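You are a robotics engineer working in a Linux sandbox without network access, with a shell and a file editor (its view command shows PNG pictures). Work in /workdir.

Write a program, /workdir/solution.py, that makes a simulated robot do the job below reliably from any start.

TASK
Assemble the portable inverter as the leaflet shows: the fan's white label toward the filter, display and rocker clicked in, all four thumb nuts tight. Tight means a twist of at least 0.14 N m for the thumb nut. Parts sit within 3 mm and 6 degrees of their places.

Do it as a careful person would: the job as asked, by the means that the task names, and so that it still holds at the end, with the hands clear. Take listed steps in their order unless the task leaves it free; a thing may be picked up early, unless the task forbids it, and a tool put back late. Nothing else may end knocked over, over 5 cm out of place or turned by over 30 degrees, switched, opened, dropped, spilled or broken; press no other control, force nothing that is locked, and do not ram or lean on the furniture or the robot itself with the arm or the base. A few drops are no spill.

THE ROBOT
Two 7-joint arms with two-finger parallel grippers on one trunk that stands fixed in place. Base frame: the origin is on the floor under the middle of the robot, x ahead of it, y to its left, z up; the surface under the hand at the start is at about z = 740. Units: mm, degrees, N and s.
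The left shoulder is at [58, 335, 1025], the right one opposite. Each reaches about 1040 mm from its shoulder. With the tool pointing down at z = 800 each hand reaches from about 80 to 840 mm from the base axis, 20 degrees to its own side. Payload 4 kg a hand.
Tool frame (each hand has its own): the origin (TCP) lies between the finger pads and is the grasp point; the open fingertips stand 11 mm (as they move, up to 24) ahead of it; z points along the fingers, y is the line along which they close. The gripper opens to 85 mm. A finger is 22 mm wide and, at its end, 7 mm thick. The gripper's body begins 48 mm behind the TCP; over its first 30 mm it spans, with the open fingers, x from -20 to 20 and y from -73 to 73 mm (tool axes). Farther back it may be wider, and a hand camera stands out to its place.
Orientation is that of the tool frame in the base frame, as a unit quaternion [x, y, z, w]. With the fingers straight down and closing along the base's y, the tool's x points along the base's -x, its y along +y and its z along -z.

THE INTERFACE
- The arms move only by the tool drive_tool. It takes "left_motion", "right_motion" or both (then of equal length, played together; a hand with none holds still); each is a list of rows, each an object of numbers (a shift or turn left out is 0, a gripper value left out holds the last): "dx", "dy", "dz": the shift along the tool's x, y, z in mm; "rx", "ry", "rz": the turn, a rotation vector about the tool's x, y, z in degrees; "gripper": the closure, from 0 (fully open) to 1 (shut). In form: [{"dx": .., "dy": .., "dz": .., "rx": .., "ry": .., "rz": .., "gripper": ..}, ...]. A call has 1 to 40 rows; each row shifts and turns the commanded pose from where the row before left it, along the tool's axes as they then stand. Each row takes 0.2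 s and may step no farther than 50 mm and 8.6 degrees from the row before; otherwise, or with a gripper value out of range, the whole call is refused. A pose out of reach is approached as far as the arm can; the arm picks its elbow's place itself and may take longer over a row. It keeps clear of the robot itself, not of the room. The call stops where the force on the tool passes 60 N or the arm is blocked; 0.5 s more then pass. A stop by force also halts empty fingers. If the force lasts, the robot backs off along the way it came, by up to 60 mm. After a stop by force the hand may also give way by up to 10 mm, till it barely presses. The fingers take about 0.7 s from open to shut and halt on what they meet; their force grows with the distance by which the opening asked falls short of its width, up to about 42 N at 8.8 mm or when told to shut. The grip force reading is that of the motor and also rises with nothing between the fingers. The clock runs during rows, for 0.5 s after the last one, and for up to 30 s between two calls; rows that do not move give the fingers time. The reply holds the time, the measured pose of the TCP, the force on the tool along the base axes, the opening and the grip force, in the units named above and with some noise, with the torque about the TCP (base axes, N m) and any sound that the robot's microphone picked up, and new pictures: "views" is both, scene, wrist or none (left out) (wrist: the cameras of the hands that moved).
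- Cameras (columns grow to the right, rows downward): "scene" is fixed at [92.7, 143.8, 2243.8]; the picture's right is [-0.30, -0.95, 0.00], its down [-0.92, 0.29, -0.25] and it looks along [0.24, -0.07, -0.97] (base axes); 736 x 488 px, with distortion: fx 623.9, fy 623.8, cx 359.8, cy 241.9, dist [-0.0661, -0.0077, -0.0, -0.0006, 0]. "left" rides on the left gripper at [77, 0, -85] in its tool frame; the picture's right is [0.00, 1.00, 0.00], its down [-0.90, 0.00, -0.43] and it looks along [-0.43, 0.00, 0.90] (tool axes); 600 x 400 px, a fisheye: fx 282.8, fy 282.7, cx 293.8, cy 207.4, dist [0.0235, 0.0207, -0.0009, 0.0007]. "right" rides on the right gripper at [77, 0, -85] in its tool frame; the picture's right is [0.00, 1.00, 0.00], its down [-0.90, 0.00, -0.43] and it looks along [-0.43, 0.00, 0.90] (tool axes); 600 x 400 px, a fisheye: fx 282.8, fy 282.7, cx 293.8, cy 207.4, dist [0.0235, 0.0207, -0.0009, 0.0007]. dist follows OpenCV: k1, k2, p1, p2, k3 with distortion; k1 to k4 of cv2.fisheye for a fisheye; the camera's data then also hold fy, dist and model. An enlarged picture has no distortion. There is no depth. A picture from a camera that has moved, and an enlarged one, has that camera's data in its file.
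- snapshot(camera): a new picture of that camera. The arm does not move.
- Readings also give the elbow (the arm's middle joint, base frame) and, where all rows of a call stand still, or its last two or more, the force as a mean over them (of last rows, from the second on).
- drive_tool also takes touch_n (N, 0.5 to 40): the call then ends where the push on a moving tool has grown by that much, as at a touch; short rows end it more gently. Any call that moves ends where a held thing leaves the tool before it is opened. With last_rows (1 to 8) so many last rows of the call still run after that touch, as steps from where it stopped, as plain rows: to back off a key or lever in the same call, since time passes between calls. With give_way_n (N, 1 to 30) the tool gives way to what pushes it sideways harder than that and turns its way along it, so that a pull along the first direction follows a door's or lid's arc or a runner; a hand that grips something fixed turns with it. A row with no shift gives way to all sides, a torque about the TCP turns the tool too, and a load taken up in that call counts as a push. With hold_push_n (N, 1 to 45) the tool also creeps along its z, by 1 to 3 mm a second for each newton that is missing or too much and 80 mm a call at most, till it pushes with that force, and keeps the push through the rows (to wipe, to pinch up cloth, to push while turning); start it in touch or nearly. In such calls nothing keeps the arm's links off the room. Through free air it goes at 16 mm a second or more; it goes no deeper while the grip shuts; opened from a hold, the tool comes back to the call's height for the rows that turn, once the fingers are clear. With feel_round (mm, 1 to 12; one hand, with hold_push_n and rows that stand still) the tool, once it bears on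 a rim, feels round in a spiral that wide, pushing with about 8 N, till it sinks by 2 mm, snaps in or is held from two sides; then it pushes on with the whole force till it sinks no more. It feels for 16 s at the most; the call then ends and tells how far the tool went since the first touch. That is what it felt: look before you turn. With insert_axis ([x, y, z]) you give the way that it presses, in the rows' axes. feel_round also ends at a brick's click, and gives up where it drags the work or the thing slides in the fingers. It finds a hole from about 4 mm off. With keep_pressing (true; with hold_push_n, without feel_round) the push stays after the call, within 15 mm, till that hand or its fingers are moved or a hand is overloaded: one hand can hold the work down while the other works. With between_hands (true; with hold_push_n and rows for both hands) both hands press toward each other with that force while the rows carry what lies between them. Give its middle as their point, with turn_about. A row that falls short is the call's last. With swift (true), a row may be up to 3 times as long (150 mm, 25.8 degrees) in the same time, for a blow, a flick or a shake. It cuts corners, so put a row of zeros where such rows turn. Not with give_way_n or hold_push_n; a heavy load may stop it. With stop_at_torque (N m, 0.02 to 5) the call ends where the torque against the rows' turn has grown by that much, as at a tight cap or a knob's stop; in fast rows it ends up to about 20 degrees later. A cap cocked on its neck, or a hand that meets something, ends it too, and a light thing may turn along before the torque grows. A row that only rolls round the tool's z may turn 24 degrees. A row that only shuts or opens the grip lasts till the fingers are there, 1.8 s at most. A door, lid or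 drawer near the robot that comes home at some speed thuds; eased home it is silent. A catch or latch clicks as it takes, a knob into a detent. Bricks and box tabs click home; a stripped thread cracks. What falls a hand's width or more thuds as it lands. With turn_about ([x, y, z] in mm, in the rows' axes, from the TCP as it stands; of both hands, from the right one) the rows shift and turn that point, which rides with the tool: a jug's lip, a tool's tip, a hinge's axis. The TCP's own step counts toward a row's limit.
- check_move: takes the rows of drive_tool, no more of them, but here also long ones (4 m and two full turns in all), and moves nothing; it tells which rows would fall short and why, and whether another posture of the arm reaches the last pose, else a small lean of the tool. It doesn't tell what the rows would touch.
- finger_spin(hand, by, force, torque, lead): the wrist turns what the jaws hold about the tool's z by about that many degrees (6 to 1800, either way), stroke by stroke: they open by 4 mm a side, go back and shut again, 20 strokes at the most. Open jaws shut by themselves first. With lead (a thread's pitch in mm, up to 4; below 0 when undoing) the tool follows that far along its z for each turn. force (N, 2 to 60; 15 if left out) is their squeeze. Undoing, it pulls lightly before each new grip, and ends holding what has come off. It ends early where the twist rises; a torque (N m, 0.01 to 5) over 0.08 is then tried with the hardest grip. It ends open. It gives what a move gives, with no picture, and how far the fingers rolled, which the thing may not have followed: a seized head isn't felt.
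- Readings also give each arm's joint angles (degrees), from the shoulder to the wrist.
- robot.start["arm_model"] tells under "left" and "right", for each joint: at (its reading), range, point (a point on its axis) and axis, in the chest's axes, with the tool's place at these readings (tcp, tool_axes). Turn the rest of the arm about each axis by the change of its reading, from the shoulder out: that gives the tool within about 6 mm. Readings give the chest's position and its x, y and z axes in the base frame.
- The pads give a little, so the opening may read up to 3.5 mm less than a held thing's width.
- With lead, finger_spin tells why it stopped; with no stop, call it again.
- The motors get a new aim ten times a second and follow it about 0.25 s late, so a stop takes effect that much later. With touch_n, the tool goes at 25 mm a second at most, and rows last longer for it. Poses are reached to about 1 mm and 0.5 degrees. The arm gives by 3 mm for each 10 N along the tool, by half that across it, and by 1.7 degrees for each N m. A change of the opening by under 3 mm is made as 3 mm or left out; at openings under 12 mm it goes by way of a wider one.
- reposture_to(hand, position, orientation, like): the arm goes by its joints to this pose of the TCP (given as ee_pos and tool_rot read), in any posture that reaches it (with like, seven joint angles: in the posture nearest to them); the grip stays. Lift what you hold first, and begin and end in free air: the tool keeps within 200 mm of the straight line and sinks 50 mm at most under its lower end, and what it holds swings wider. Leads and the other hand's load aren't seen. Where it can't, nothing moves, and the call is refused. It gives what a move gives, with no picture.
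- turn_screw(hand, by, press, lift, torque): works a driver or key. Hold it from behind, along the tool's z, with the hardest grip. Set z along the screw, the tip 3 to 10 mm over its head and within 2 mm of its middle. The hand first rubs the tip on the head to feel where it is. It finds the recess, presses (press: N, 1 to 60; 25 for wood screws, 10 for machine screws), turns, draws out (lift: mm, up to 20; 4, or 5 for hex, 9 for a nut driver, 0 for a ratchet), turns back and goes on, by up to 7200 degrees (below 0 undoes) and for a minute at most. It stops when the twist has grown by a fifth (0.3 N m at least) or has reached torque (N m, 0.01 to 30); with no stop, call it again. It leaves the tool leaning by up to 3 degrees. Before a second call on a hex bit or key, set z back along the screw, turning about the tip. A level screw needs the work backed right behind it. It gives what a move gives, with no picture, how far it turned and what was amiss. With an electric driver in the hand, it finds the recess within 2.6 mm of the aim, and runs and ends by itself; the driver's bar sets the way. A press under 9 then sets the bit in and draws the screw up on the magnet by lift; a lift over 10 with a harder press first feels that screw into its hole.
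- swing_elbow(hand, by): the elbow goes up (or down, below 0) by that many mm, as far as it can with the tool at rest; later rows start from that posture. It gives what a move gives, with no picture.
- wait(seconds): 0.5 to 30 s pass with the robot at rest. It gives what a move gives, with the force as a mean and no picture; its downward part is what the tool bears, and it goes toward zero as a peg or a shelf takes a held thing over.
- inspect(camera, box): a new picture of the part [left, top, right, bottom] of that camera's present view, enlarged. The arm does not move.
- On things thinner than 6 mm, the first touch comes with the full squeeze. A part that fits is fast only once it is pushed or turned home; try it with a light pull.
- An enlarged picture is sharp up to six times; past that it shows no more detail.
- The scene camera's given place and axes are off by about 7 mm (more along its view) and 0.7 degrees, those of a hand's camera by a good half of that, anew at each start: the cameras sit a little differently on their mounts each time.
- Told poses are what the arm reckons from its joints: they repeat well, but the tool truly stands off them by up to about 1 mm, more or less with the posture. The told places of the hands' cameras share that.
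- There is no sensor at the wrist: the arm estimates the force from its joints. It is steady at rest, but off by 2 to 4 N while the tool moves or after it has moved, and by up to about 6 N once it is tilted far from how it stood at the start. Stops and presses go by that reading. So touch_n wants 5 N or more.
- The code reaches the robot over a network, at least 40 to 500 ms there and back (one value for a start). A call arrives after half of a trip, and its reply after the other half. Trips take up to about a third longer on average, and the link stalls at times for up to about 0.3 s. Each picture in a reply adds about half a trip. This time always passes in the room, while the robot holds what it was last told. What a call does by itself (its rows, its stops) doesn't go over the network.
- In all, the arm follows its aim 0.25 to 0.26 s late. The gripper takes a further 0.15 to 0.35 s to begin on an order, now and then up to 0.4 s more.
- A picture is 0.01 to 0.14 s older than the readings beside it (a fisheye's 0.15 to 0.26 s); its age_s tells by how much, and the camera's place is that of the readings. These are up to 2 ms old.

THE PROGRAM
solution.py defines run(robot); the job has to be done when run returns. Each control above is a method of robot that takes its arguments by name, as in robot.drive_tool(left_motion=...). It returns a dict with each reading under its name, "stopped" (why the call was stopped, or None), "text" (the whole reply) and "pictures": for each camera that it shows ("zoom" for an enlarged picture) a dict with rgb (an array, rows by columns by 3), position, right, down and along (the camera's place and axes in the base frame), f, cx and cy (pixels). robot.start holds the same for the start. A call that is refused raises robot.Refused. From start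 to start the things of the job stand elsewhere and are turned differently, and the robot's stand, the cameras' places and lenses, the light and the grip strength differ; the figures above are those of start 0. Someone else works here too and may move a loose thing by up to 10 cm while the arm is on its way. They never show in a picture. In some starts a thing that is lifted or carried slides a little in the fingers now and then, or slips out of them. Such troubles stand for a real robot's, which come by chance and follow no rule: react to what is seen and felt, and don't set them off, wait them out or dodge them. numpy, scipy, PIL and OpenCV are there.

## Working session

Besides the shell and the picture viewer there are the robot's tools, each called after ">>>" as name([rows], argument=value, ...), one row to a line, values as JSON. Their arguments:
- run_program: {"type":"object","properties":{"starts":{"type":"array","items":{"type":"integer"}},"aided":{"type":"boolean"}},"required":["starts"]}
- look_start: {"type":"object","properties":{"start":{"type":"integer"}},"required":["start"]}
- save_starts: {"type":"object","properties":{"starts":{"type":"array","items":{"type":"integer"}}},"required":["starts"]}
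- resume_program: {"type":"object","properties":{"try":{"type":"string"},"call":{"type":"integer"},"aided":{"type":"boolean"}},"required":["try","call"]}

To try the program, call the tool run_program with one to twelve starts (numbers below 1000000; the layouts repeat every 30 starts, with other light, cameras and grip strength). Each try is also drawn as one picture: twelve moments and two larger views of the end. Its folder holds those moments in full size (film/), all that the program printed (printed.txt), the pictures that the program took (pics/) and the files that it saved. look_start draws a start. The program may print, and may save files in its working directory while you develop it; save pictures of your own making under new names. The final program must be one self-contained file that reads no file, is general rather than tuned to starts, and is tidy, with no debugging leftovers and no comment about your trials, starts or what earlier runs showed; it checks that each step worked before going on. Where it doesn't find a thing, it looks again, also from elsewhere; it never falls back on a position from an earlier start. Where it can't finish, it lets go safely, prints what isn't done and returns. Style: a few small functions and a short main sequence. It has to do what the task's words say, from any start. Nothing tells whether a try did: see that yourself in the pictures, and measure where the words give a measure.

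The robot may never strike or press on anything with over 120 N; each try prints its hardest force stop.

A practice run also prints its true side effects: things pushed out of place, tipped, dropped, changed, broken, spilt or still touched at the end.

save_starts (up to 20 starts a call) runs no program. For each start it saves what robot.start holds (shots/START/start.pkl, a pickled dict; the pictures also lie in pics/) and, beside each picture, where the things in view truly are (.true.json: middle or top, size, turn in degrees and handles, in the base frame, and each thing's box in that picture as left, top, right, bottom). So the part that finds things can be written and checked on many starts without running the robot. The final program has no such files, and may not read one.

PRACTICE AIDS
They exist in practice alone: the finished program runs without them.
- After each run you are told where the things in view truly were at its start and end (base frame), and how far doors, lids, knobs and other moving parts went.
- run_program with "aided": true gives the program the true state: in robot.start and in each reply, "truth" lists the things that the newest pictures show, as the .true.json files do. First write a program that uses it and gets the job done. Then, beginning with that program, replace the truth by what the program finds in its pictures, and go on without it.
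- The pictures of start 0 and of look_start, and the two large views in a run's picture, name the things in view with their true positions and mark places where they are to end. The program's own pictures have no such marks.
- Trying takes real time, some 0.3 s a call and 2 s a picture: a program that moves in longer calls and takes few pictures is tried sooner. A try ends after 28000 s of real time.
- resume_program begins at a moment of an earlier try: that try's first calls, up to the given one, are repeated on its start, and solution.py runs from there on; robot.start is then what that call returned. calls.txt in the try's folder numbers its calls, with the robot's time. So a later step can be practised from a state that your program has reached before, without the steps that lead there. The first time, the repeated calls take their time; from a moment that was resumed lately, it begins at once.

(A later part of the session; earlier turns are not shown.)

```bash
cd /workdir && cat src/f_bench.py
```

```text
# ---------------------------------------------------------------- the bench

CRUISE_Z = TABLE_Z + 140  # hands and loads travel above this
SEEN, LIKELY, SURE, PLAIN = 0.3, 0.42, 0.5, 0.6  # levels of support
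SURVEY_OFFSETS = (0, 0), (30, -40), (-50, -25)
SURVEY_PLACES = {"right": [(400, -330), (520, -240), (400, -60)], "left": [(400, 430), (520, 260), (400, 110)]}
PLATE_SLOTS = [shift(55.1 * a, 0, 7) @ way for a in SIDES for way in HALF_TURN]
STAND_SLOTS = {"filter": [shift(z=7)], "outlet": PLATE_SLOTS, "louvre": PLATE_SLOTS}


@dataclass(eq=False)
class Thing:
    name: str
    shape: Shape
    pose: np.ndarray = None
    last: np.ndarray = None  # its pose before it was lost
    doubted: bool = False

    @property
    def centre(self):
        return apply(self.pose, self.shape.middle)

    def lose(self):
        self.pose, self.last, self.doubted = None, self.pose, False


class Bench:
    """The arms, and what is known of the things on the table and of the room round it."""

    def __init__(self, robot):
        self.clicks = []  # heard lately
        self.arms = [Arm(robot, "right", -1, self.clicks), Arm(robot, "left", 1, self.clicks)]
        shapes = [("chassis", chassis_shape()), ("cover", cover_shape()), ("board", board_shape()),
                  ("stand", stand_shape()), ("filter", filter_shape()), ("outlet", outlet_shape()),
                  ("louvre", louvre_shape()), *[("rail", rail_shape())] * 2, ("fan", fan_shape()),
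                  ("display", module_shape(22.85, 20, (18.07, 11.06), 19.2, "dull", "mint")),
                  ("rocker", module_shape(12.25, 9.3, (7.6, 11.95), 21.7, "shade", "red")),
                  *[("nut", nut_shape())] * 4]
        self.things = [Thing(name, shape) for name, shape in shapes]
        self.chassis, self.first_place = self.things[0], None
        self.table, self.room = Shape(), []
        self.table.solid((0, 1300), span(900), (0, TABLE_Z))
        self.open_table, self.wall_y = np.zeros(GRID.shape[:2], bool), None
        self.missed = []  # poses of the tool at which a grip failed
        self.offsets = itertools.cycle(SURVEY_OFFSETS)

    def named(self, name):
        return [thing for thing in self.things if thing.name == name]

    def missing(self):
        return [thing for thing in self.things if thing.pose is None]

    def other(self, arm):
        return self.arms[arm is self.arms[0]]

    def holder(self, thing):
        return next((arm for arm in self.arms if arm.load is thing), None)

    def pairs(self, *without):
        return [(thing.pose, thing.shape) for thing in self.things if thing.pose is not None and thing not in without]

    def gap_to_chassis(self, thing):
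        return math.inf if self.chassis.pose is None else gap(thing.pose, thing.shape, [(self.chassis.pose, self.chassis.shape)])

    def build_in(self, thing, place):
        """Makes a part one with the chassis; the cover's lines, colours and handle take over from what it hides."""
        self.things.remove(thing)
        inner, whole = self.chassis.shape, self.chassis.shape.joined(thing.shape, place)
        if thing.name == "cover":
            whole.marks = thing.shape.marks + np.pad(place[:3, 3], (0, 7))
            whole.colours = [""] * len(inner.colours) + thing.shape.colours
            whole.pinches = [replace(pinch, point=apply(place, pinch.point)) for pinch in thing.shape.pinches]
        self.chassis.shape = whole

    # ---- moving about

    def drawn_in(self, arm, pose, inward=0.0):
        """The pose drawn toward the arm's home, as far as asked or needed to reach it."""
        homeward = np.subtract((430, 230 * arm.sign), pose[:2, 3])
        poses = (shift(*homeward * share) @ pose for share in np.arange(inward, 1.01, 0.03))
        return next((drawn for drawn in poses if arm.posture(drawn) is not None), pose)

    def raised(self, arm, pose, inward=0.0):
        """The pose lifted to cruising height."""
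        lowest = min(apply(body, shape.corners)[:, 2].min() for body, shape in arm.bodies(pose))
        return self.drawn_in(arm, shift(z=max(0.0, CRUISE_Z - lowest)) @ pose, inward)

    def rise(self, arm, inward=0.0):
        pose = self.raised(arm, arm.aim, inward)
        if apart(pose, arm.aim)[0] > 3:
            arm.move_to(pose)

    def swing_gap(self, arm, start, end):
        """The least clearance on the way between two poses."""
        first, last = arm.posture(start), arm.posture(end)
        if last is None:
            return -math.inf
        obstacles = self.pairs(arm.load) + self.room + self.other(arm).bodies()
        return min(gap(*body, obstacles, 20) for joints in np.linspace(arm.joints if first is None else first, last, 16)
                   for body in arm.bodies(arm.pose_at(joints)))

    def travel(self, arm, pose):
        """Takes the hand to cruising height over a pose, by the most direct way that is clear."""
        ways = []
        for inwards in sorted(itertools.product((0, 0.25, 0.6, 1), repeat=2), key=sum):
            start, end = self.raised(arm, arm.aim, inwards[0]), self.raised(arm, pose, inwards[1])
            ways.append((self.swing_gap(arm, start, end), inwards[0], end))
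            if ways[-1][0] > 15:
                break
        clearance, inward, end = max(ways, key=lambda way: way[0])
        if clearance < 0:
            raise Trouble(f"the {arm.side} arm has no clear way")
        self.rise(arm)
        self.rise(arm, inward)
        if max(apart(end, arm.aim)) > 1:
            arm.swing_to(end)
        if apart(end, self.raised(arm, pose))[0] > 3:
            arm.move_to(self.raised(arm, pose))

    def park(self, arm):
        if apart(arm.aim, arm.parking)[0] > 3:
            self.travel(arm, arm.parking)
        if not arm.load:
            arm.open_to(85)

    def choose_parking(self, arm):
        """A place at the arm's own side, from where its camera watches the chassis."""
        x, y, z = self.chassis.centre
        place = max(x - 230, 330), max(y + 390 * arm.sign, self.wall_y + 140), z + 330
        sight = self.chassis.centre - place
        arm.parking = arm.camera_at(place, heading(sight), arccos(-unit(sight)[2]))

    def overlook(self, arm, point, earlier):
        """Takes the hand to where its camera looks down on a point, from another side than the earlier views."""
        def effort(pose):
            joints, eye = arm.posture(pose), (pose @ arm.mount)[:3, 3]
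            if joints is None or gap(pose, hand_shape(85), self.room + self.other(arm).bodies()) < 10:
                return math.inf
            blocked = any(hidden(point[None], eye, *pair, 5)[0] for pair in self.pairs())
            spread = min((arccos(unit((eye - point)[:2]) @ unit((view.eye - point)[:2])) for view in earlier), default=180)
            return np.abs(joints - arm.joints).max() + 2 * arccos(-pose[2, 2]) + 250 * blocked + 4 * max(0, 100 - spread)

        poses = [arm.camera_at(point + (turn(z=yaw) @ turn(y=-slant))[:3, 2] * 300, yaw, slant)
                 for yaw in range(0, 360, 20) for slant in (25, 40)]
        self.travel(arm, min(poses, key=effort))

    # ---- looking

    def sweep_poses(self, arm, offset):
        askew = math.copysign(26, arm.joints[6] * arm.sign)  # the wrist can't point the camera at the shoulder
        ahead = 0 if self.chassis.pose is None else np.clip(self.chassis.centre[0] - 570, 0, 90)
        places = np.add(SURVEY_PLACES[arm.side], (offset[0] + ahead, offset[1] * arm.sign))
        return [arm.camera_at((*place, 1190), heading(place - arm.shoulder[:2]) + askew, 20) for place in places]

    def sweep(self, arm, offset):
        """Wide views of the arm's half of the table."""
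        views = []
        for pose in self.sweep_poses(arm, offset):
            self.travel(arm, pose)
            views.append(arm.inspect(WIDE_BOX))
            if arm.load:
                views[-1].block(*arm.bodies()[1])
        if arm.table_tint is None:
            arm.table_tint = table_tint(views)
        for view in views:
            view.table_tint = arm.table_tint
        return views

    def close_views(self, arm, point, sides, *radii):
        """For each radius, views of a point from so many sides."""
        series = [[] for _ in radii]
        for _ in range(sides):
            self.overlook(arm, point, series[0])
            for views, radius in zip(series, radii):
                views.append(arm.view(point, radius))
        return series

    def calibrate(self, arm, views):
        """Finds the camera's true place on the hand, and corrects the views for it."""
        chassis = self.chassis
        guess = self.search(chassis, Survey(views), LIKELY).pose if chassis.pose is None else chassis.pose
        if guess is None:
            raise Trouble("the chassis is not in sight")
        close, = self.close_views(arm, apply(guess, chassis.shape.middle), 2, 160)
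        chassis.pose = None
        pads = [arm.inspect(box, with_fingers=True) for box in PAD_BOXES]
        arm.mount_error, chassis.pose = mount_error(pads, arm.pose, close, chassis.shape, guess), guess
        for view in views:
            view.pose = view.pose @ arm.mount_error

    def spans(self, thing, pose, mm):
        """How far to look for a thing; one that stands or lies square stays so."""
        shape, size = thing.shape, np.ptp(thing.shape.corners, 0)
        if (pose[2, 2] if shape.rocks else np.abs(pose[2, :3]).max()) > 1 - 1e-9:
            return flat(mm, min(15, 40 * mm / shape.radius))
        return mm, mm, mm, *np.minimum(30, 130 * mm / np.sqrt(size @ size - size ** 2))

    def check(self, thing, views, pose, mm):
        if thing.shape.round and self.chassis.pose is not None:  # so that some grips lie level, and along the chassis
            level = self.chassis.pose[:3, 0] if abs(pose[2, 2]) > 0.9 else np.cross(pose[:3, 2], (0, 0, 1))
            pose = pose @ turn(z=heading(level @ pose[:3, :3]))
        found = recognise(views, thing.shape, pose, self.spans(thing, pose, mm), self.pairs(thing))
        if thing is self.chassis and self.first_place is not None and apart(found.pose, self.first_place)[1] > 90:
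            found.pose = found.pose @ turn(z=180)  # its ends look much alike under the cover
        strayed = thing.pose is None and thing.last is not None and math.dist(found.pose[:2, 3], thing.last[:2, 3]) > 250
        return Fit(found.pose, found.support * (0.75 if strayed else 1))

    def search(self, thing, survey, least, ways=None):
        """Looks for a thing in the stand, then lying on the table in so many of its ways."""
        taken, shape = footprint(self.pairs(thing)), thing.shape
        bays = 51 if thing.last is None else 9  # where things not yet found cut into the table's edge
        barred = ~ndimage.grey_closing(np.pad(ndimage.binary_fill_holes(self.map_table(survey)), 30), bays)[30:-30, 30:-30]
        barred &= shape.radius < 90
        stand, best = self.named("stand")[0], Fit(None, least)
        slots = [stand.pose @ slot for slot in STAND_SLOTS.get(thing.name, []) if stand.pose is not None]
        for guesses in [slots, *(survey.guesses(shape, rest, taken, barred) for rest in shape.rests[:ways])]:
            for guess in guesses:
                found = self.check(thing, survey.views, guess, 2 if guesses is slots else max(8, shape.radius / 5))
                if guesses is slots or gap(found.pose, shape, self.pairs(thing)) > -4:
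                    best = max(best, found)
                if best.support > PLAIN:
                    break
            if best.support > SURE:
                break
        return best

    def map_table(self, survey):
        """Adds to the cells known as table those seen bare and those under things."""
        lying = self.pairs(*(arm.load for arm in self.arms))
        self.open_table |= ndimage.binary_opening(survey.bare > 0.5, iterations=3) | footprint(lying, 12)
        return self.open_table

    def map_room(self, survey):
        """Takes all beyond the open table for the leaning leaflet, and its right edge for a wall."""
        table, ys, wall, beyond = self.map_table(survey), GRID[0, :, 1], Shape(), Shape()
        edge = np.where(table, GRID[..., 0], 0).max(0) * (table.sum(0) > 30)
        self.wall_y, leaning = ys[np.flatnonzero(edge)[0]], shift(z=TABLE_Z) @ turn(y=28)
        wall.solid((0, 1300), (-900, self.wall_y + 5), (0, 2000))
        for i in range(0, len(ys), 10):
            x, y, z = apply(inverse(leaning), (edge[i:i + 10].min() - 3, ys[i], TABLE_Z))
            beyond.solid((x, x + 1300), (y, y + 10 * CELL), (z, z + 310))
        self.room = [(np.eye(4), wall), (leaning, beyond)]

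    def restfulness(self, pose, shape):
        """From 0 to 1, how well a shape at this pose would rest on the table or on other things."""
        corners = apply(pose, shape.corners)
        inland = at_cells(ndimage.binary_fill_holes(self.open_table), corners) > 0.5
        over_table, over_things = corners[inland, 2].min(initial=math.inf) - TABLE_Z, gap(pose, shape, self.pairs())
        faults = (-over_table - 1 - shape.radius / 50) / 10, (-over_things - 2) / 30, (min(over_table, over_things) - 3) / 10
        return max(0.0, 1 - max(0.0, *faults))

    def search_fallen(self, thing, views, guesses, around, reach):
        """Looks in close views round a place for a thing that lies anyhow, also on others."""
        def check(pose, mm, doubt=0.06):
            found = self.check(thing, views, pose, mm)
            in_view = math.dist(apply(found.pose, shape.middle)[:2], around[:2]) < reach
            return Fit(found.pose, found.support * self.restfulness(found.pose, shape) * in_view - doubt)

        shape = thing.shape
        fits = [check(guess, 12, 0) for guess in (*guesses, self.search(thing, Survey(views), SEEN).pose) if guess is not None]
        if max(fits, default=Fit(None, 0.0)).support < 0.7:
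            oddities = Oddities(views, shape, self.pairs(), self.open_table)
            for _, spot in oddities.spots(1, around, reach):
                askew = [check(guess, 6) for guess in oddities.poses(spot)]
                askew += [check(found.pose, 14) for found in sorted(askew)[-4:]]
                askew += [check(guess, 8) for guess in shape.alike(max(askew).pose)]
                askew += [check(found.pose, 4) for found in sorted(askew)[-2:]]
                fits += [check(shape.lying(shape.rests[0], *spot[:2]), 6, 0), *askew]
        return max(fits, default=Fit(None, 0.0))

    def hints(self, thing, views, guess):
        """Places to look for a missing thing: where it was, where it seems to be, and where views show something odd."""
        was = None if thing.last is None else np.minimum(apply(thing.last, thing.shape.middle), (np.inf, np.inf, TABLE_Z + 40))
        oddities = Oddities(views, thing.shape, self.pairs(), self.open_table)
        hints = [*oddities.spots(4, MIDDLE, 2000)] if was is None else [(PLAIN, was), *oddities.spots(4, was, 300)]
        if guess.pose is not None:
            hints.append((guess.support, apply(guess.pose, thing.shape.middle)))
        return [spot for _, spot in sorted(hints, key=lambda hint: -hint[0])]

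    def hunt(self, thing, views):
        """Looks from three sides wherever there is a hint of a missing thing; returns its pose or None."""
        best, visited, radius = Fit(None, LIKELY), [], thing.shape.radius
        while best.support < SURE and len(visited) < 4:
            guess = self.search(thing, Survey(views), SEEN)
            spots = [spot for spot in self.hints(thing, views, guess) if all(math.dist(spot, other) > 30 for other in visited)]
            if not spots:
                break
            arm = self.arms[int(spots[0][1] > 0)]
            visited.append(spots[0])
            with contextlib.suppress(Trouble):
                wide, sharp = self.close_views(arm, spots[0], 3, 190, 1.5 * radius + 40)
                views += wide
                best = max(best, self.search_fallen(thing, sharp, (guess.pose, thing.last, best.pose), spots[0], radius / 2 + 35))
            self.park(arm)
        return best.pose

    def identify(self, views):
        """Finds the plain cases first, then the rest with a closer look."""
        survey = Survey(views)
        for thing in self.things:
            if thing.pose is None and thing.last is None:
                thing.pose = self.search(thing, survey, SURE, ways=1).pose
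            elif thing.pose is not None and not self.holder(thing):
                found = self.check(thing, views, thing.pose, 12)
                if found.support > SURE and not thing.doubted:
                    thing.pose = found.pose
                else:
                    thing.lose()
        self.map_room(survey)
        for thing in self.missing():
            thing.pose = self.hunt(thing, views)
        self.map_room(survey)

    def survey(self):
        """Finds all things anew; for those that are missing it looks again from elsewhere."""
        views = []
        for arm in self.arms:
            arm.parking = self.sweep_poses(arm, (0, 0))[0]
            self.park(arm)
        for offset in itertools.islice(self.offsets, 2):
            for arm in reversed(self.arms):
                swept = self.sweep(arm, offset)
                if not arm.mount_error[:3, 3].any():
                    self.calibrate(arm, swept)
                self.park(arm)
                views += swept
            self.identify(views)
            if not self.missing():
                break
        if self.chassis.pose is None:
            raise Trouble("the chassis is not in sight")
        if self.first_place is None:
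            self.first_place = self.chassis.pose
        for arm in self.arms:
            self.choose_parking(arm)

    def refit(self, thing, views, *spans, pivot=None):
        """Measures a thing that should be about where it was, within the first spans that do."""
        shape, others, best = thing.shape, self.pairs(thing), Fit(None, LIKELY)
        twins = shape.twins if abs(thing.pose[2, 0]) < 0.7 else []  # a face that looks up may gleam like a label
        for some in spans:
            for guess in (thing.pose, *(thing.pose @ twin for twin in twins)):
                found = fit(views, shape, guess, some, others, pivot)
                support = found.support * likeness(views, shape, found.pose, others) ** 0.5
                best = max(best, Fit(found.pose, support - 0.1 * (guess is not thing.pose)))
            if best.support > PLAIN:
                break
        if best.pose is None:
            raise Trouble(f"the {thing.name} is not where it should be")
        thing.pose = best.pose
```

```bash
cd /workdir && cat src/a_geometry.py src/d_find.py
```

```text
"""Assembles the portable inverter. Units: mm, degrees, N; poses are 4x4 matrices."""
import contextlib
import copy
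import functools
import itertools
import math
from dataclasses import dataclass, replace

import cv2
import numpy as np
from scipy import ndimage, optimize, spatial
from scipy.spatial.transform import Rotation

TABLE_Z = 740.0
SIDES = (1, -1)


class Trouble(Exception):
    """A step did not work out."""


class Misjudged(Trouble):
    """A close look shows that a thing lies another way than it seemed."""


# ---------------------------------------------------------------- geometry

def shift(x=0.0, y=0.0, z=0.0):
    pose = np.eye(4)
    pose[:3, 3] = x, y, z
    return pose


def turn(x=0.0, y=0.0, z=0.0):
    """The pose of a rotation vector."""
    pose = np.eye(4)
    pose[:3, :3] = cv2.Rodrigues(np.radians([x, y, z]))[0]
    return pose


def inverse(pose):
    return np.linalg.inv(pose)


def apply(pose, points):
    return np.asarray(points, float) @ pose[:3, :3].T + pose[:3, 3]


def unit(vectors):
    return vectors / (np.linalg.norm(vectors, axis=-1, keepdims=True) + 1e-12)


def span(half, middle=0.0):
    return middle - half, middle + half


def rotation_of(pose):
    return Rotation.from_matrix(pose[:3, :3]).as_rotvec(degrees=True)


def heading(vector):
    return math.degrees(math.atan2(vector[1], vector[0]))


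def arccos(value):
    return math.degrees(math.acos(min(1.0, max(-1.0, value))))


def apart(a, b):
    """Distance and angle between two poses."""
    return np.linalg.norm(a[:3, 3] - b[:3, 3]), arccos((np.sum(a[:3, :3] * b[:3, :3]) - 1) / 2)


class Shape:
    """A thing in its own frame: coloured boxes, the lines that a camera sees, and where to grip it."""

    def __init__(self, spacing=3.0, colour=""):
        self.spacing, self.colour = spacing, colour
        self.boxes, self.colours = np.zeros((0, 2, 3)), []
        self.marks = np.zeros((0, 10))  # point, direction, normal of a flat figure, radius of a rod
        self.pinches = []
        self.symmetries = [np.eye(4)]
        self.rests = [np.eye(4)]  # the ways it can lie on the table
        self.rocks = False  # whether it tends to lie askew
        self.twins = []  # turns after which it looks nearly the same
        self.round = False  # about its z

    def line(self, start, end, radius=0.0, normal=(0, 0, 0)):
        start, end = np.array(start, float), np.array(end, float)
        count = max(1, round(2.2 * np.sqrt(np.linalg.norm(end - start) / self.spacing)))
        marks = [[*(start + (end - start) * (i + 0.8) / (count + 0.6)), *unit(end - start), *normal, radius]
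                 for i in range(count)]
        self.marks = np.vstack([self.marks, marks])

    def outline(self, corners):
        for start, end in zip(corners, corners[1:] + corners[:1]):
            self.line(start, end)

    def frame(self, xs, ys, zs):
        """The edges of a box, or of a rectangle or line where ranges are single numbers."""
        corners = list(itertools.product(*map(np.atleast_1d, (xs, ys, zs))))
        normal = (np.ptp(corners, 0) == 0) * (len(corners) == 4)
        for start, end in itertools.combinations(corners, 2):
            if np.count_nonzero(np.subtract(start, end)) == 1:
                self.line(start, end, normal=normal)

    def ring(self, centre, radius, axis=2):
        u, v = np.delete(np.eye(3), axis, 0)
        angles = np.linspace(0, 2 * np.pi, round(10 * np.sqrt(radius / self.spacing)), endpoint=False)
        marks = [[*(centre + radius * (c * u + s * v)), *(c * v - s * u), *np.eye(3)[axis], 0]
                 for c, s in zip(np.cos(angles), np.sin(angles))]
        self.marks = np.vstack([self.marks, marks])

    def solid(self, xs, ys, zs, colour=None):
        self.boxes = np.vstack([self.boxes, [np.sort([xs, ys, zs]).T]])
        self.colours = self.colours + [self.colour if colour is None else colour]
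        self.corners = np.array([corner for box in self.boxes for corner in itertools.product(*box.T)])
        self.middle = (self.corners.min(0) + self.corners.max(0)) / 2
        self.radius = np.linalg.norm(self.corners - self.middle, axis=1).max()

    def box(self, xs, ys, zs, colour=None):
        self.solid(xs, ys, zs, colour)
        self.frame(xs, ys, zs)

    def rod(self, start, end, radius, colour=None):
        self.line(start, end, radius)
        self.line(start, end, -radius)
        pad = 0.8 * radius * np.equal(start, end)
        self.solid(*zip(np.minimum(start, end) - pad, np.maximum(start, end) + pad), colour)

    def joined(self, other, pose):
        """A copy that also has the other shape's boxes, at a pose square to its axes."""
        whole = copy.copy(self)
        for box, colour in zip(other.boxes, other.colours):
            whole.solid(*apply(pose, box).T, colour)
        return whole

    def distinct(self, poses):
        """Those of the poses that are turned unlike all before them."""
        kept = []
        for pose in poses:
            if all(apart(pose @ same, other)[1] > 20 for other in kept for same in self.symmetries):
                kept.append(pose)
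        return kept

    def alike(self, pose):
        """The poses in which it fills much the same room as in this one."""
        size = np.ptp(self.corners, 0)
        ways = [turn(*way.as_rotvec(degrees=True)) for way in Rotation.create_group("O")
                if np.abs(np.abs(way.apply(size)) - size).max() < 0.2 * size.max()]
        return self.distinct([pose, *(pose @ shift(*self.middle) @ way @ shift(*-self.middle) for way in ways)])

    def lying(self, rest, x=0.0, y=0.0, yaw=0.0):
        """Its pose on the table, with its middle over a point."""
        pose = rest @ shift(*-self.middle)
        return shift(x, y, TABLE_Z - apply(pose, self.corners)[:, 2].min()) @ turn(z=yaw) @ pose


def entries(starts, ends, boxes, margin=0.0):
    """At what share of its length each ray enters each box grown by the margin; inf if never."""
    starts = np.reshape(starts, (-1, 1, 3))
    rays = np.reshape(ends, (-1, 1, 3)) - starts + 1e-9
    low, high = (boxes[:, 0] - margin - starts) / rays, (boxes[:, 1] + margin - starts) / rays
    enter, leave = np.minimum(low, high).max(2), np.maximum(low, high).min(2)
    return np.where((enter < leave) & (leave > 0), enter, np.inf)


def hidden(points, eye, pose, shape, margin):
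    """Which points have the shape between them and the eye."""
    off_ray = np.linalg.norm(np.cross(unit(points - eye), apply(pose, shape.middle) - eye), axis=1)
    near, back = off_ray < shape.radius + 1, inverse(pose)
    near[near] = (entries(apply(back, points[near]), apply(back, eye), shape.boxes, margin) < 1).any(1)
    return near


def gap(pose, shape, others, enough=40.0):
    """The least clearance, up to enough, between a shape and other (pose, shape) pairs."""
    least, back = enough, inverse(pose)
    for other_pose, other in others:
        relative = back @ other_pose
        if math.dist(apply(relative, other.middle), shape.middle) - shape.radius - other.radius > least:
            continue
        turned = relative[:3, :3].T
        axes = np.vstack([np.eye(3), turned, np.cross(np.eye(3)[:, None], turned).reshape(9, 3)])
        axes = unit(axes[np.abs(axes).max(1) > 1e-3]).T
        between = np.abs((shape.boxes.mean(1) @ axes)[:, None] - apply(relative, other.boxes.mean(1)) @ axes)
        widths = (np.ptp(shape.boxes, 1) @ np.abs(axes))[:, None] + np.ptp(other.boxes, 1) @ np.abs(turned @ axes)
        least = min(least, (between - widths / 2).max(2).min())
    return least


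# ---------------------------------------------------------------- finding things

ANY = (-9, 9)
NEUTRAL = ((-0.5, -0.12), (-0.12, 0.01))
COLOURS = {  # ranges of the three tints, less those of the table
    "table": ((-0.75, 0.45), (-0.09, 0.13), (-0.045, 0.045)),
    "pale": ((-0.55, 9), (-0.5, -0.1), (-0.12, 0.0)),
    "grey": ((-0.55, 0.3), (-0.5, -0.22), (-0.12, 0.0)),
    "dull": ((-9, 0.15), *NEUTRAL),
    "mesh": ((-9, 0.6), *NEUTRAL),
    "dark": ((-9, -0.35), (-0.55, -0.05), (-0.14, 0.04)),
    "shade": ((-9, -0.15), ANY, ANY),
    "black": ((-9, -0.7), ANY, ANY),
    "label": ((-0.6, 9), ANY, ANY),
    "blue": (ANY, (-9, -0.6), ANY),
    "mint": ((-0.4, 9), (-0.36, -0.12), (-0.015, 0.16)),
    "green": (ANY, (-0.9, 0.0), (0.04, 9)),
    "yellow": (ANY, (0.25, 9), (0.08, 9)),
    "red": (ANY, (0.0, 9), (-9, -0.16)),
}
CELL = 3.0
GRID = np.stack(np.meshgrid(np.arange(200, 1000, CELL), np.arange(-720, 780, CELL), indexing="ij"), -1)


def looks(view, colour, pixels):
    """From 0 to 1, how well these pixels match a colour."""
    tints = sample(view.tints, pixels) - view.table_tint
    low, high = np.float32(COLOURS[colour]).T
    low[0] -= view.shade
    inside = np.clip(0.5 + np.minimum(tints - low, high - tints) / np.float32([0.25, 0.06, 0.03]), 0, 1)
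    return inside[..., 0] * inside[..., 1] * inside[..., 2]


def table_tint(views):
    """The tints of the bare table, the commonest warm colour in the views."""
    tints = np.vstack([view.tints[::5, ::5].reshape(-1, 3) for view in views])
    tints = tints[(tints[:, 0] > 4) & (np.abs(tints[:, 1] - 0.25) < 0.45) & (np.abs(tints[:, 2]) < 0.15)]
    warm = tints[:, 1] > np.percentile(tints[:, 1], 85) - 0.07
    return np.median(tints[warm], axis=0)


def first_hits(shape, pose, starts, ends):
    """For rays that meet the shape: which rays, where, and on what colour."""
    shares = entries(apply(inverse(pose), starts), apply(inverse(pose), ends), shape.boxes)
    hit = np.isfinite(shares.min(1))
    points = (starts + (ends - starts) * np.where(hit, shares.min(1), 0)[:, None])[hit]
    return hit, points, np.array(shape.colours)[shares.argmin(1)[hit]]


def near_side(view, shape, pose, others):
    """Points on the shape's side toward the view, their colours, and which of them are in sight."""
    steps = np.linspace(-shape.radius, shape.radius, 36)
    ends = apply(pose, shape.middle) + np.stack(np.meshgrid(steps, steps), -1).reshape(-1, 2) @ view.pose[:3, :2].T
    _, points, colours = first_hits(shape, pose, view.eye, ends)
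    return points, colours, view.sees(points, others)


def likeness(views, shape, pose, others=()):
    """From 0 to 1, how well the views show the shape's colours at this pose."""
    matches = {}
    for view in views:
        points, colours, seen = near_side(view, shape, pose, others)
        for colour in set(colours[seen]) - {""}:
            matches.setdefault(colour, []).extend(looks(view, colour, view.project(points[seen & (colours == colour)])))
    weights = [min(len(values), 15) * len(values) ** 0.25 for values in matches.values()]
    logs = [math.log(0.05 + 0.95 * np.mean(values)) for values in matches.values()]
    return math.exp(np.average(logs, weights=weights)) if matches else 0.0


def top_pattern(shape, rest):
    """Weighted (point, colour) samples of a lying shape and the table round it, as seen from above."""
    steps, pitch = np.linspace(-shape.radius - 9, shape.radius + 9, 90, retstep=True)
    plane = np.stack(np.meshgrid(steps, steps, TABLE_Z), -1).reshape(-1, 3)
    hit, points, colours = first_hits(shape, shape.lying(rest), plane + (0, 0, 300), plane)
    outside = ndimage.distance_transform_edt(~hit.reshape(90, 90)).ravel() * pitch
    groups = {colour: points[colours == colour] for colour in sorted(set(colours) - {""})}
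    shares = {colour: len(group) ** 0.3 for colour, group in groups.items()}
    groups["table"], shares["table"] = plane[(outside > 4) & (outside < 9)], 0.7 * sum(shares.values())
    pattern = []
    for colour, group in groups.items():
        chosen = np.random.default_rng(0).permutation(group)[:30]
        pattern += [(point, colour, shares[colour] / sum(shares.values()) / len(chosen)) for point in chosen]
    return pattern


class Survey:
    """Views of the table, laid out as maps of how much each cell looks like a colour at a height."""

    def __init__(self, views):
        self.views = views
        self.bare = self.layer("table", TABLE_Z)[0]

    def layer(self, colour, z):
        """The best and the mean match over the views that show each cell."""
        points = np.dstack([GRID, np.full(GRID.shape[:2], z)])
        best, total, count = np.zeros((3, *GRID.shape[:2]), np.float32)
        for view in self.views:
            pixels = view.project(points)
            seen = sample(view.open, pixels)
            match = seen * looks(view, colour, pixels)
            best, total, count = np.maximum(best, match), total + match, count + seen
        return best, total / np.maximum(count, 1)

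    def guesses(self, shape, rest, taken, barred, count=5):
        """The likeliest poses for the shape lying that way, outside the cells that are taken or barred."""
        border = int(shape.radius * 1.5 / CELL) + 6

        @functools.cache
        def layer(colour, z):
            match = self.bare if colour == "table" else sum(self.layer(colour, z)) / 2 * (1 - 0.7 * self.bare)
            return np.pad(np.where(taken, np.float32(0.6 * (colour == "table")), match * ~barred), border)

        pattern, (rows, columns) = top_pattern(shape, rest), self.bare.shape
        scores, yaws = np.zeros((2, rows, columns), np.float32)
        for yaw in np.linspace(0, 360, 4 * int(4 + shape.radius / 9), endpoint=False):
            score, turned = np.zeros_like(scores), turn(z=yaw)
            for point, colour, weight in pattern:
                i, j = np.rint(apply(turned, point)[:2] / CELL).astype(int) + border
                score += np.float32(weight) * layer(colour, 8 * round(point[2] / 8))[i:i + rows, j:j + columns]
            yaws[score > scores] = yaw
            scores = np.maximum(scores, score)
        scores[ndimage.maximum_filter(barred, 5)] = 0
        for _ in range(count):
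            peak = np.unravel_index(scores.argmax(), scores.shape)
            if scores[peak] > 0.5:
                yield shape.lying(rest, *GRID[peak], yaws[peak])
            scores[np.linalg.norm(GRID - GRID[peak], axis=2) < 20] = 0


def on_open_table(views, shape, pose, others):
    """From 0 to 1, how much of what is seen just round the shape is bare table."""
    centre, size, angle = cv2.minAreaRect(np.float32(apply(pose, shape.corners)[:, :2]))
    outline = np.insert(cv2.boxPoints((centre, np.add(size, 14).tolist(), angle)), 2, TABLE_Z, axis=1)
    points = np.linspace(outline, np.roll(outline, 1, 0), 10, endpoint=False).reshape(-1, 3)
    matches = [looks(view, "table", view.project(points[view.sees(points, [*others, (pose, shape)])])) for view in views]
    return np.mean(np.hstack([*matches, np.ones(8)]))


def best_views(views, shape, pose, count=3):
    """The views that show most of the shape, the nearer ones first."""
    corners = apply(pose, shape.corners)
    merits = [view.sees(corners).mean() ** 2 / math.dist(view.eye, corners.mean(0)) for view in views]
    return [views[i] for i in np.argsort(merits)[::-1][:count] if merits[i] > 0] or views[:1]


def recognise(views, shape, pose, spans, others=()):
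    """Fits the shape near a pose, either way round; the support also counts the colours on and round it."""
    views, fits = best_views(views, shape, pose), []
    about = [moved(pose, middle_of(shape, pose), (0, 0, 0, 0, 0, 180))] * (len(shape.symmetries) == 1)
    for guess in (pose, *([pose @ twin for twin in shape.twins] or about)):
        found = fit(views, shape, guess, spans, others)
        shown = max(near_side(view, shape, found.pose, others)[2].mean() for view in views)
        setting = min(1.0, 4 * shown, 0.25 + on_open_table(views, shape, found.pose, others))
        fits.append(Fit(found.pose, found.support * likeness(views, shape, found.pose, others) * setting))
    best = max(fits)
    if shape.round and best.pose[2, 2] * pose[2, 2] < -0.5:  # only a sharp look tells which way up it stands
        return Fit(best.pose @ shape.twins[0], best.support)
    return best


def footprint(pairs, grown=0):
    """The cells under these (pose, shape) pairs."""
    cells = np.zeros(GRID.shape[:2], np.uint8)
    for pose, shape in pairs:
        corners = (apply(pose, shape.corners)[:, :2] - GRID[0, 0]) / CELL
        cv2.fillConvexPoly(cells, cv2.convexHull(np.rint(corners[:, ::-1]).astype(np.int32)), 1)
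    return ndimage.maximum_filter(cells, 2 * round(grown / CELL) + 1) > 0


def at_cells(cells, points):
    return sample(np.float32(cells), (points[:, 1::-1] - GRID[0, 0, ::-1]) / CELL)


def oddness(view, shape, others, ground):
    """Quarter-size maps: near 1 where the shape's colours show unexplained, near -1 where it can't be; and the depth."""
    pixels = np.stack(np.meshgrid(*(np.arange(0, size, 4) for size in view.open.shape[::-1])), -1)
    rays = np.insert((pixels - view.centre) / view.focal, 2, 1, axis=2).reshape(-1, 3) @ view.pose[:3, :3].T
    ends = view.eye + rays * (TABLE_Z - view.eye[2]) / np.minimum(rays[:, 2:], -0.01)
    match = {colour: looks(view, colour, pixels).ravel() for colour in COLOURS} | {"": np.ones(len(ends))}
    known, depth = 1 - at_cells(ground, ends), np.linalg.norm(ends - view.eye, axis=1)
    for pose, other in others:
        hit, points, colours = first_hits(other, pose, view.eye, ends)
        depth[hit] = np.minimum(depth[hit], np.linalg.norm(points - view.eye, axis=1))
        for colour in set(colours):
            which = np.flatnonzero(hit)[colours == colour]
            known[which] = np.maximum(known[which], match[colour][which])
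    alike = np.max([match[colour] for colour in set(shape.colours)], axis=0) * (1 - match["table"])
    known, alike, depth = np.float32([known, alike, depth]).reshape(3, *pixels.shape[:2])
    known = ndimage.maximum_filter(known, 3)
    return alike * (1 - known) - (1 - alike) * (1 - 0.4 * known), depth


class Oddities:
    """What views show that may be a missing shape, however it has fallen."""

    def __init__(self, views, shape, others, table):
        ground = ndimage.binary_erosion(ndimage.binary_fill_holes(table), iterations=2)
        self.shape, self.maps = shape, {view: oddness(view, shape, others, ground) for view in views}
        self.inland = ndimage.binary_erosion(ground, iterations=5)
        self.vacant = self.inland & ~footprint(others)

    def at(self, view, points):
        """Whether a view shows these points, and how odd they look in it."""
        (odd, depth), pixels = self.maps[view], view.project(points)
        shown = sample(view.open, pixels) * (np.linalg.norm(points - view.eye, axis=-1) < sample(depth, pixels / 4) + 3)
        return np.array([shown, shown * sample(odd, pixels / 4)])

    def spots(self, count, around, reach):
        """The likeliest (score, place) of its middle; table near by that no view shows counts a little."""
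        points = np.array([np.insert(GRID, 2, TABLE_Z + z, axis=2) for z in range(6, 120, 12)])
        near = np.exp(-0.5 * (np.linalg.norm(GRID - around[:2], axis=2) / reach) ** 2)
        seen, total = sum(self.at(view, points) for view in self.maps)
        total[0] += 0.2 * self.vacant
        blur = np.median(np.ptp(self.shape.corners, 0)) / 5 / CELL
        scores = ndimage.gaussian_filter(np.maximum(total / (seen + 1), 0) * self.inland, (0, blur, blur)) * near
        for _ in range(count):
            spot = points[np.unravel_index(scores.argmax(), scores.shape)]
            if scores.max() > 0.1:
                yield scores.max(), spot
            scores[:, np.linalg.norm(GRID - spot[:2], axis=2) < self.shape.radius + 30] = 0

    def poses(self, spot, count=20):
        """Different poses near a spot at which its outline covers most of what is odd."""
        random, hull = np.random.default_rng(0), spatial.ConvexHull(self.shape.corners - self.shape.middle)
        triangles = hull.points[hull.simplices]
        areas = np.cumsum(np.linalg.norm(np.cross(*np.diff(triangles, axis=1).transpose(1, 0, 2)), axis=1))
        chosen = np.searchsorted(areas / areas[-1], np.linspace(0, 1, 160))
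        points = np.einsum("ij,ijk->ik", random.dirichlet((1, 1, 1), 160), triangles[chosen])

        def cover(middles, turns):
            back = turns.inv().as_matrix()
            placed, normals = points @ back + middles[:, None], hull.equations[chosen, :3] @ back
            covers = -np.maximum(TABLE_Z - placed[..., 2], 0).sum(1)
            for view in self.maps:
                sights = (view.eye - middles) / math.dist(view.eye, spot)
                sizes = np.einsum("ijk,ik->ij", normals, sights / np.linalg.norm(sights, axis=1, keepdims=True) ** 3)
                covers += (self.at(view, placed)[1] * np.maximum(sizes, 0)).sum(1)
            return covers

        middles, turns = np.tile(spot, (3000, 1)), Rotation.random(3000, 0)
        best = np.argsort(-cover(middles, turns))[:150]
        for size in np.geomspace(0.25, 0.03, 14):
            nudges = random.normal(size=(2, 150, 20, 3)) * size * (np.arange(20) > 0)[:, None]
            turns = Rotation.from_rotvec(nudges[0].reshape(-1, 3)) * turns[np.repeat(best, 20)]
            steps = nudges[1].reshape(-1, 3) * (np.ptp(hull.points, 0) + self.shape.radius / 2) / 3
            middles = np.repeat(middles[best], 20, 0) + turns.apply(steps)
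            covers = cover(middles, turns)
            best = covers.reshape(150, 20).argmax(1) + 20 * np.arange(150)
        ranked = (shift(*middles[i]) @ turn(*turns[i].as_rotvec(degrees=True)) for i in best[np.argsort(-covers[best])])
        return self.shape.distinct(pose @ shift(*-self.shape.middle) for pose in ranked)[:count]
```

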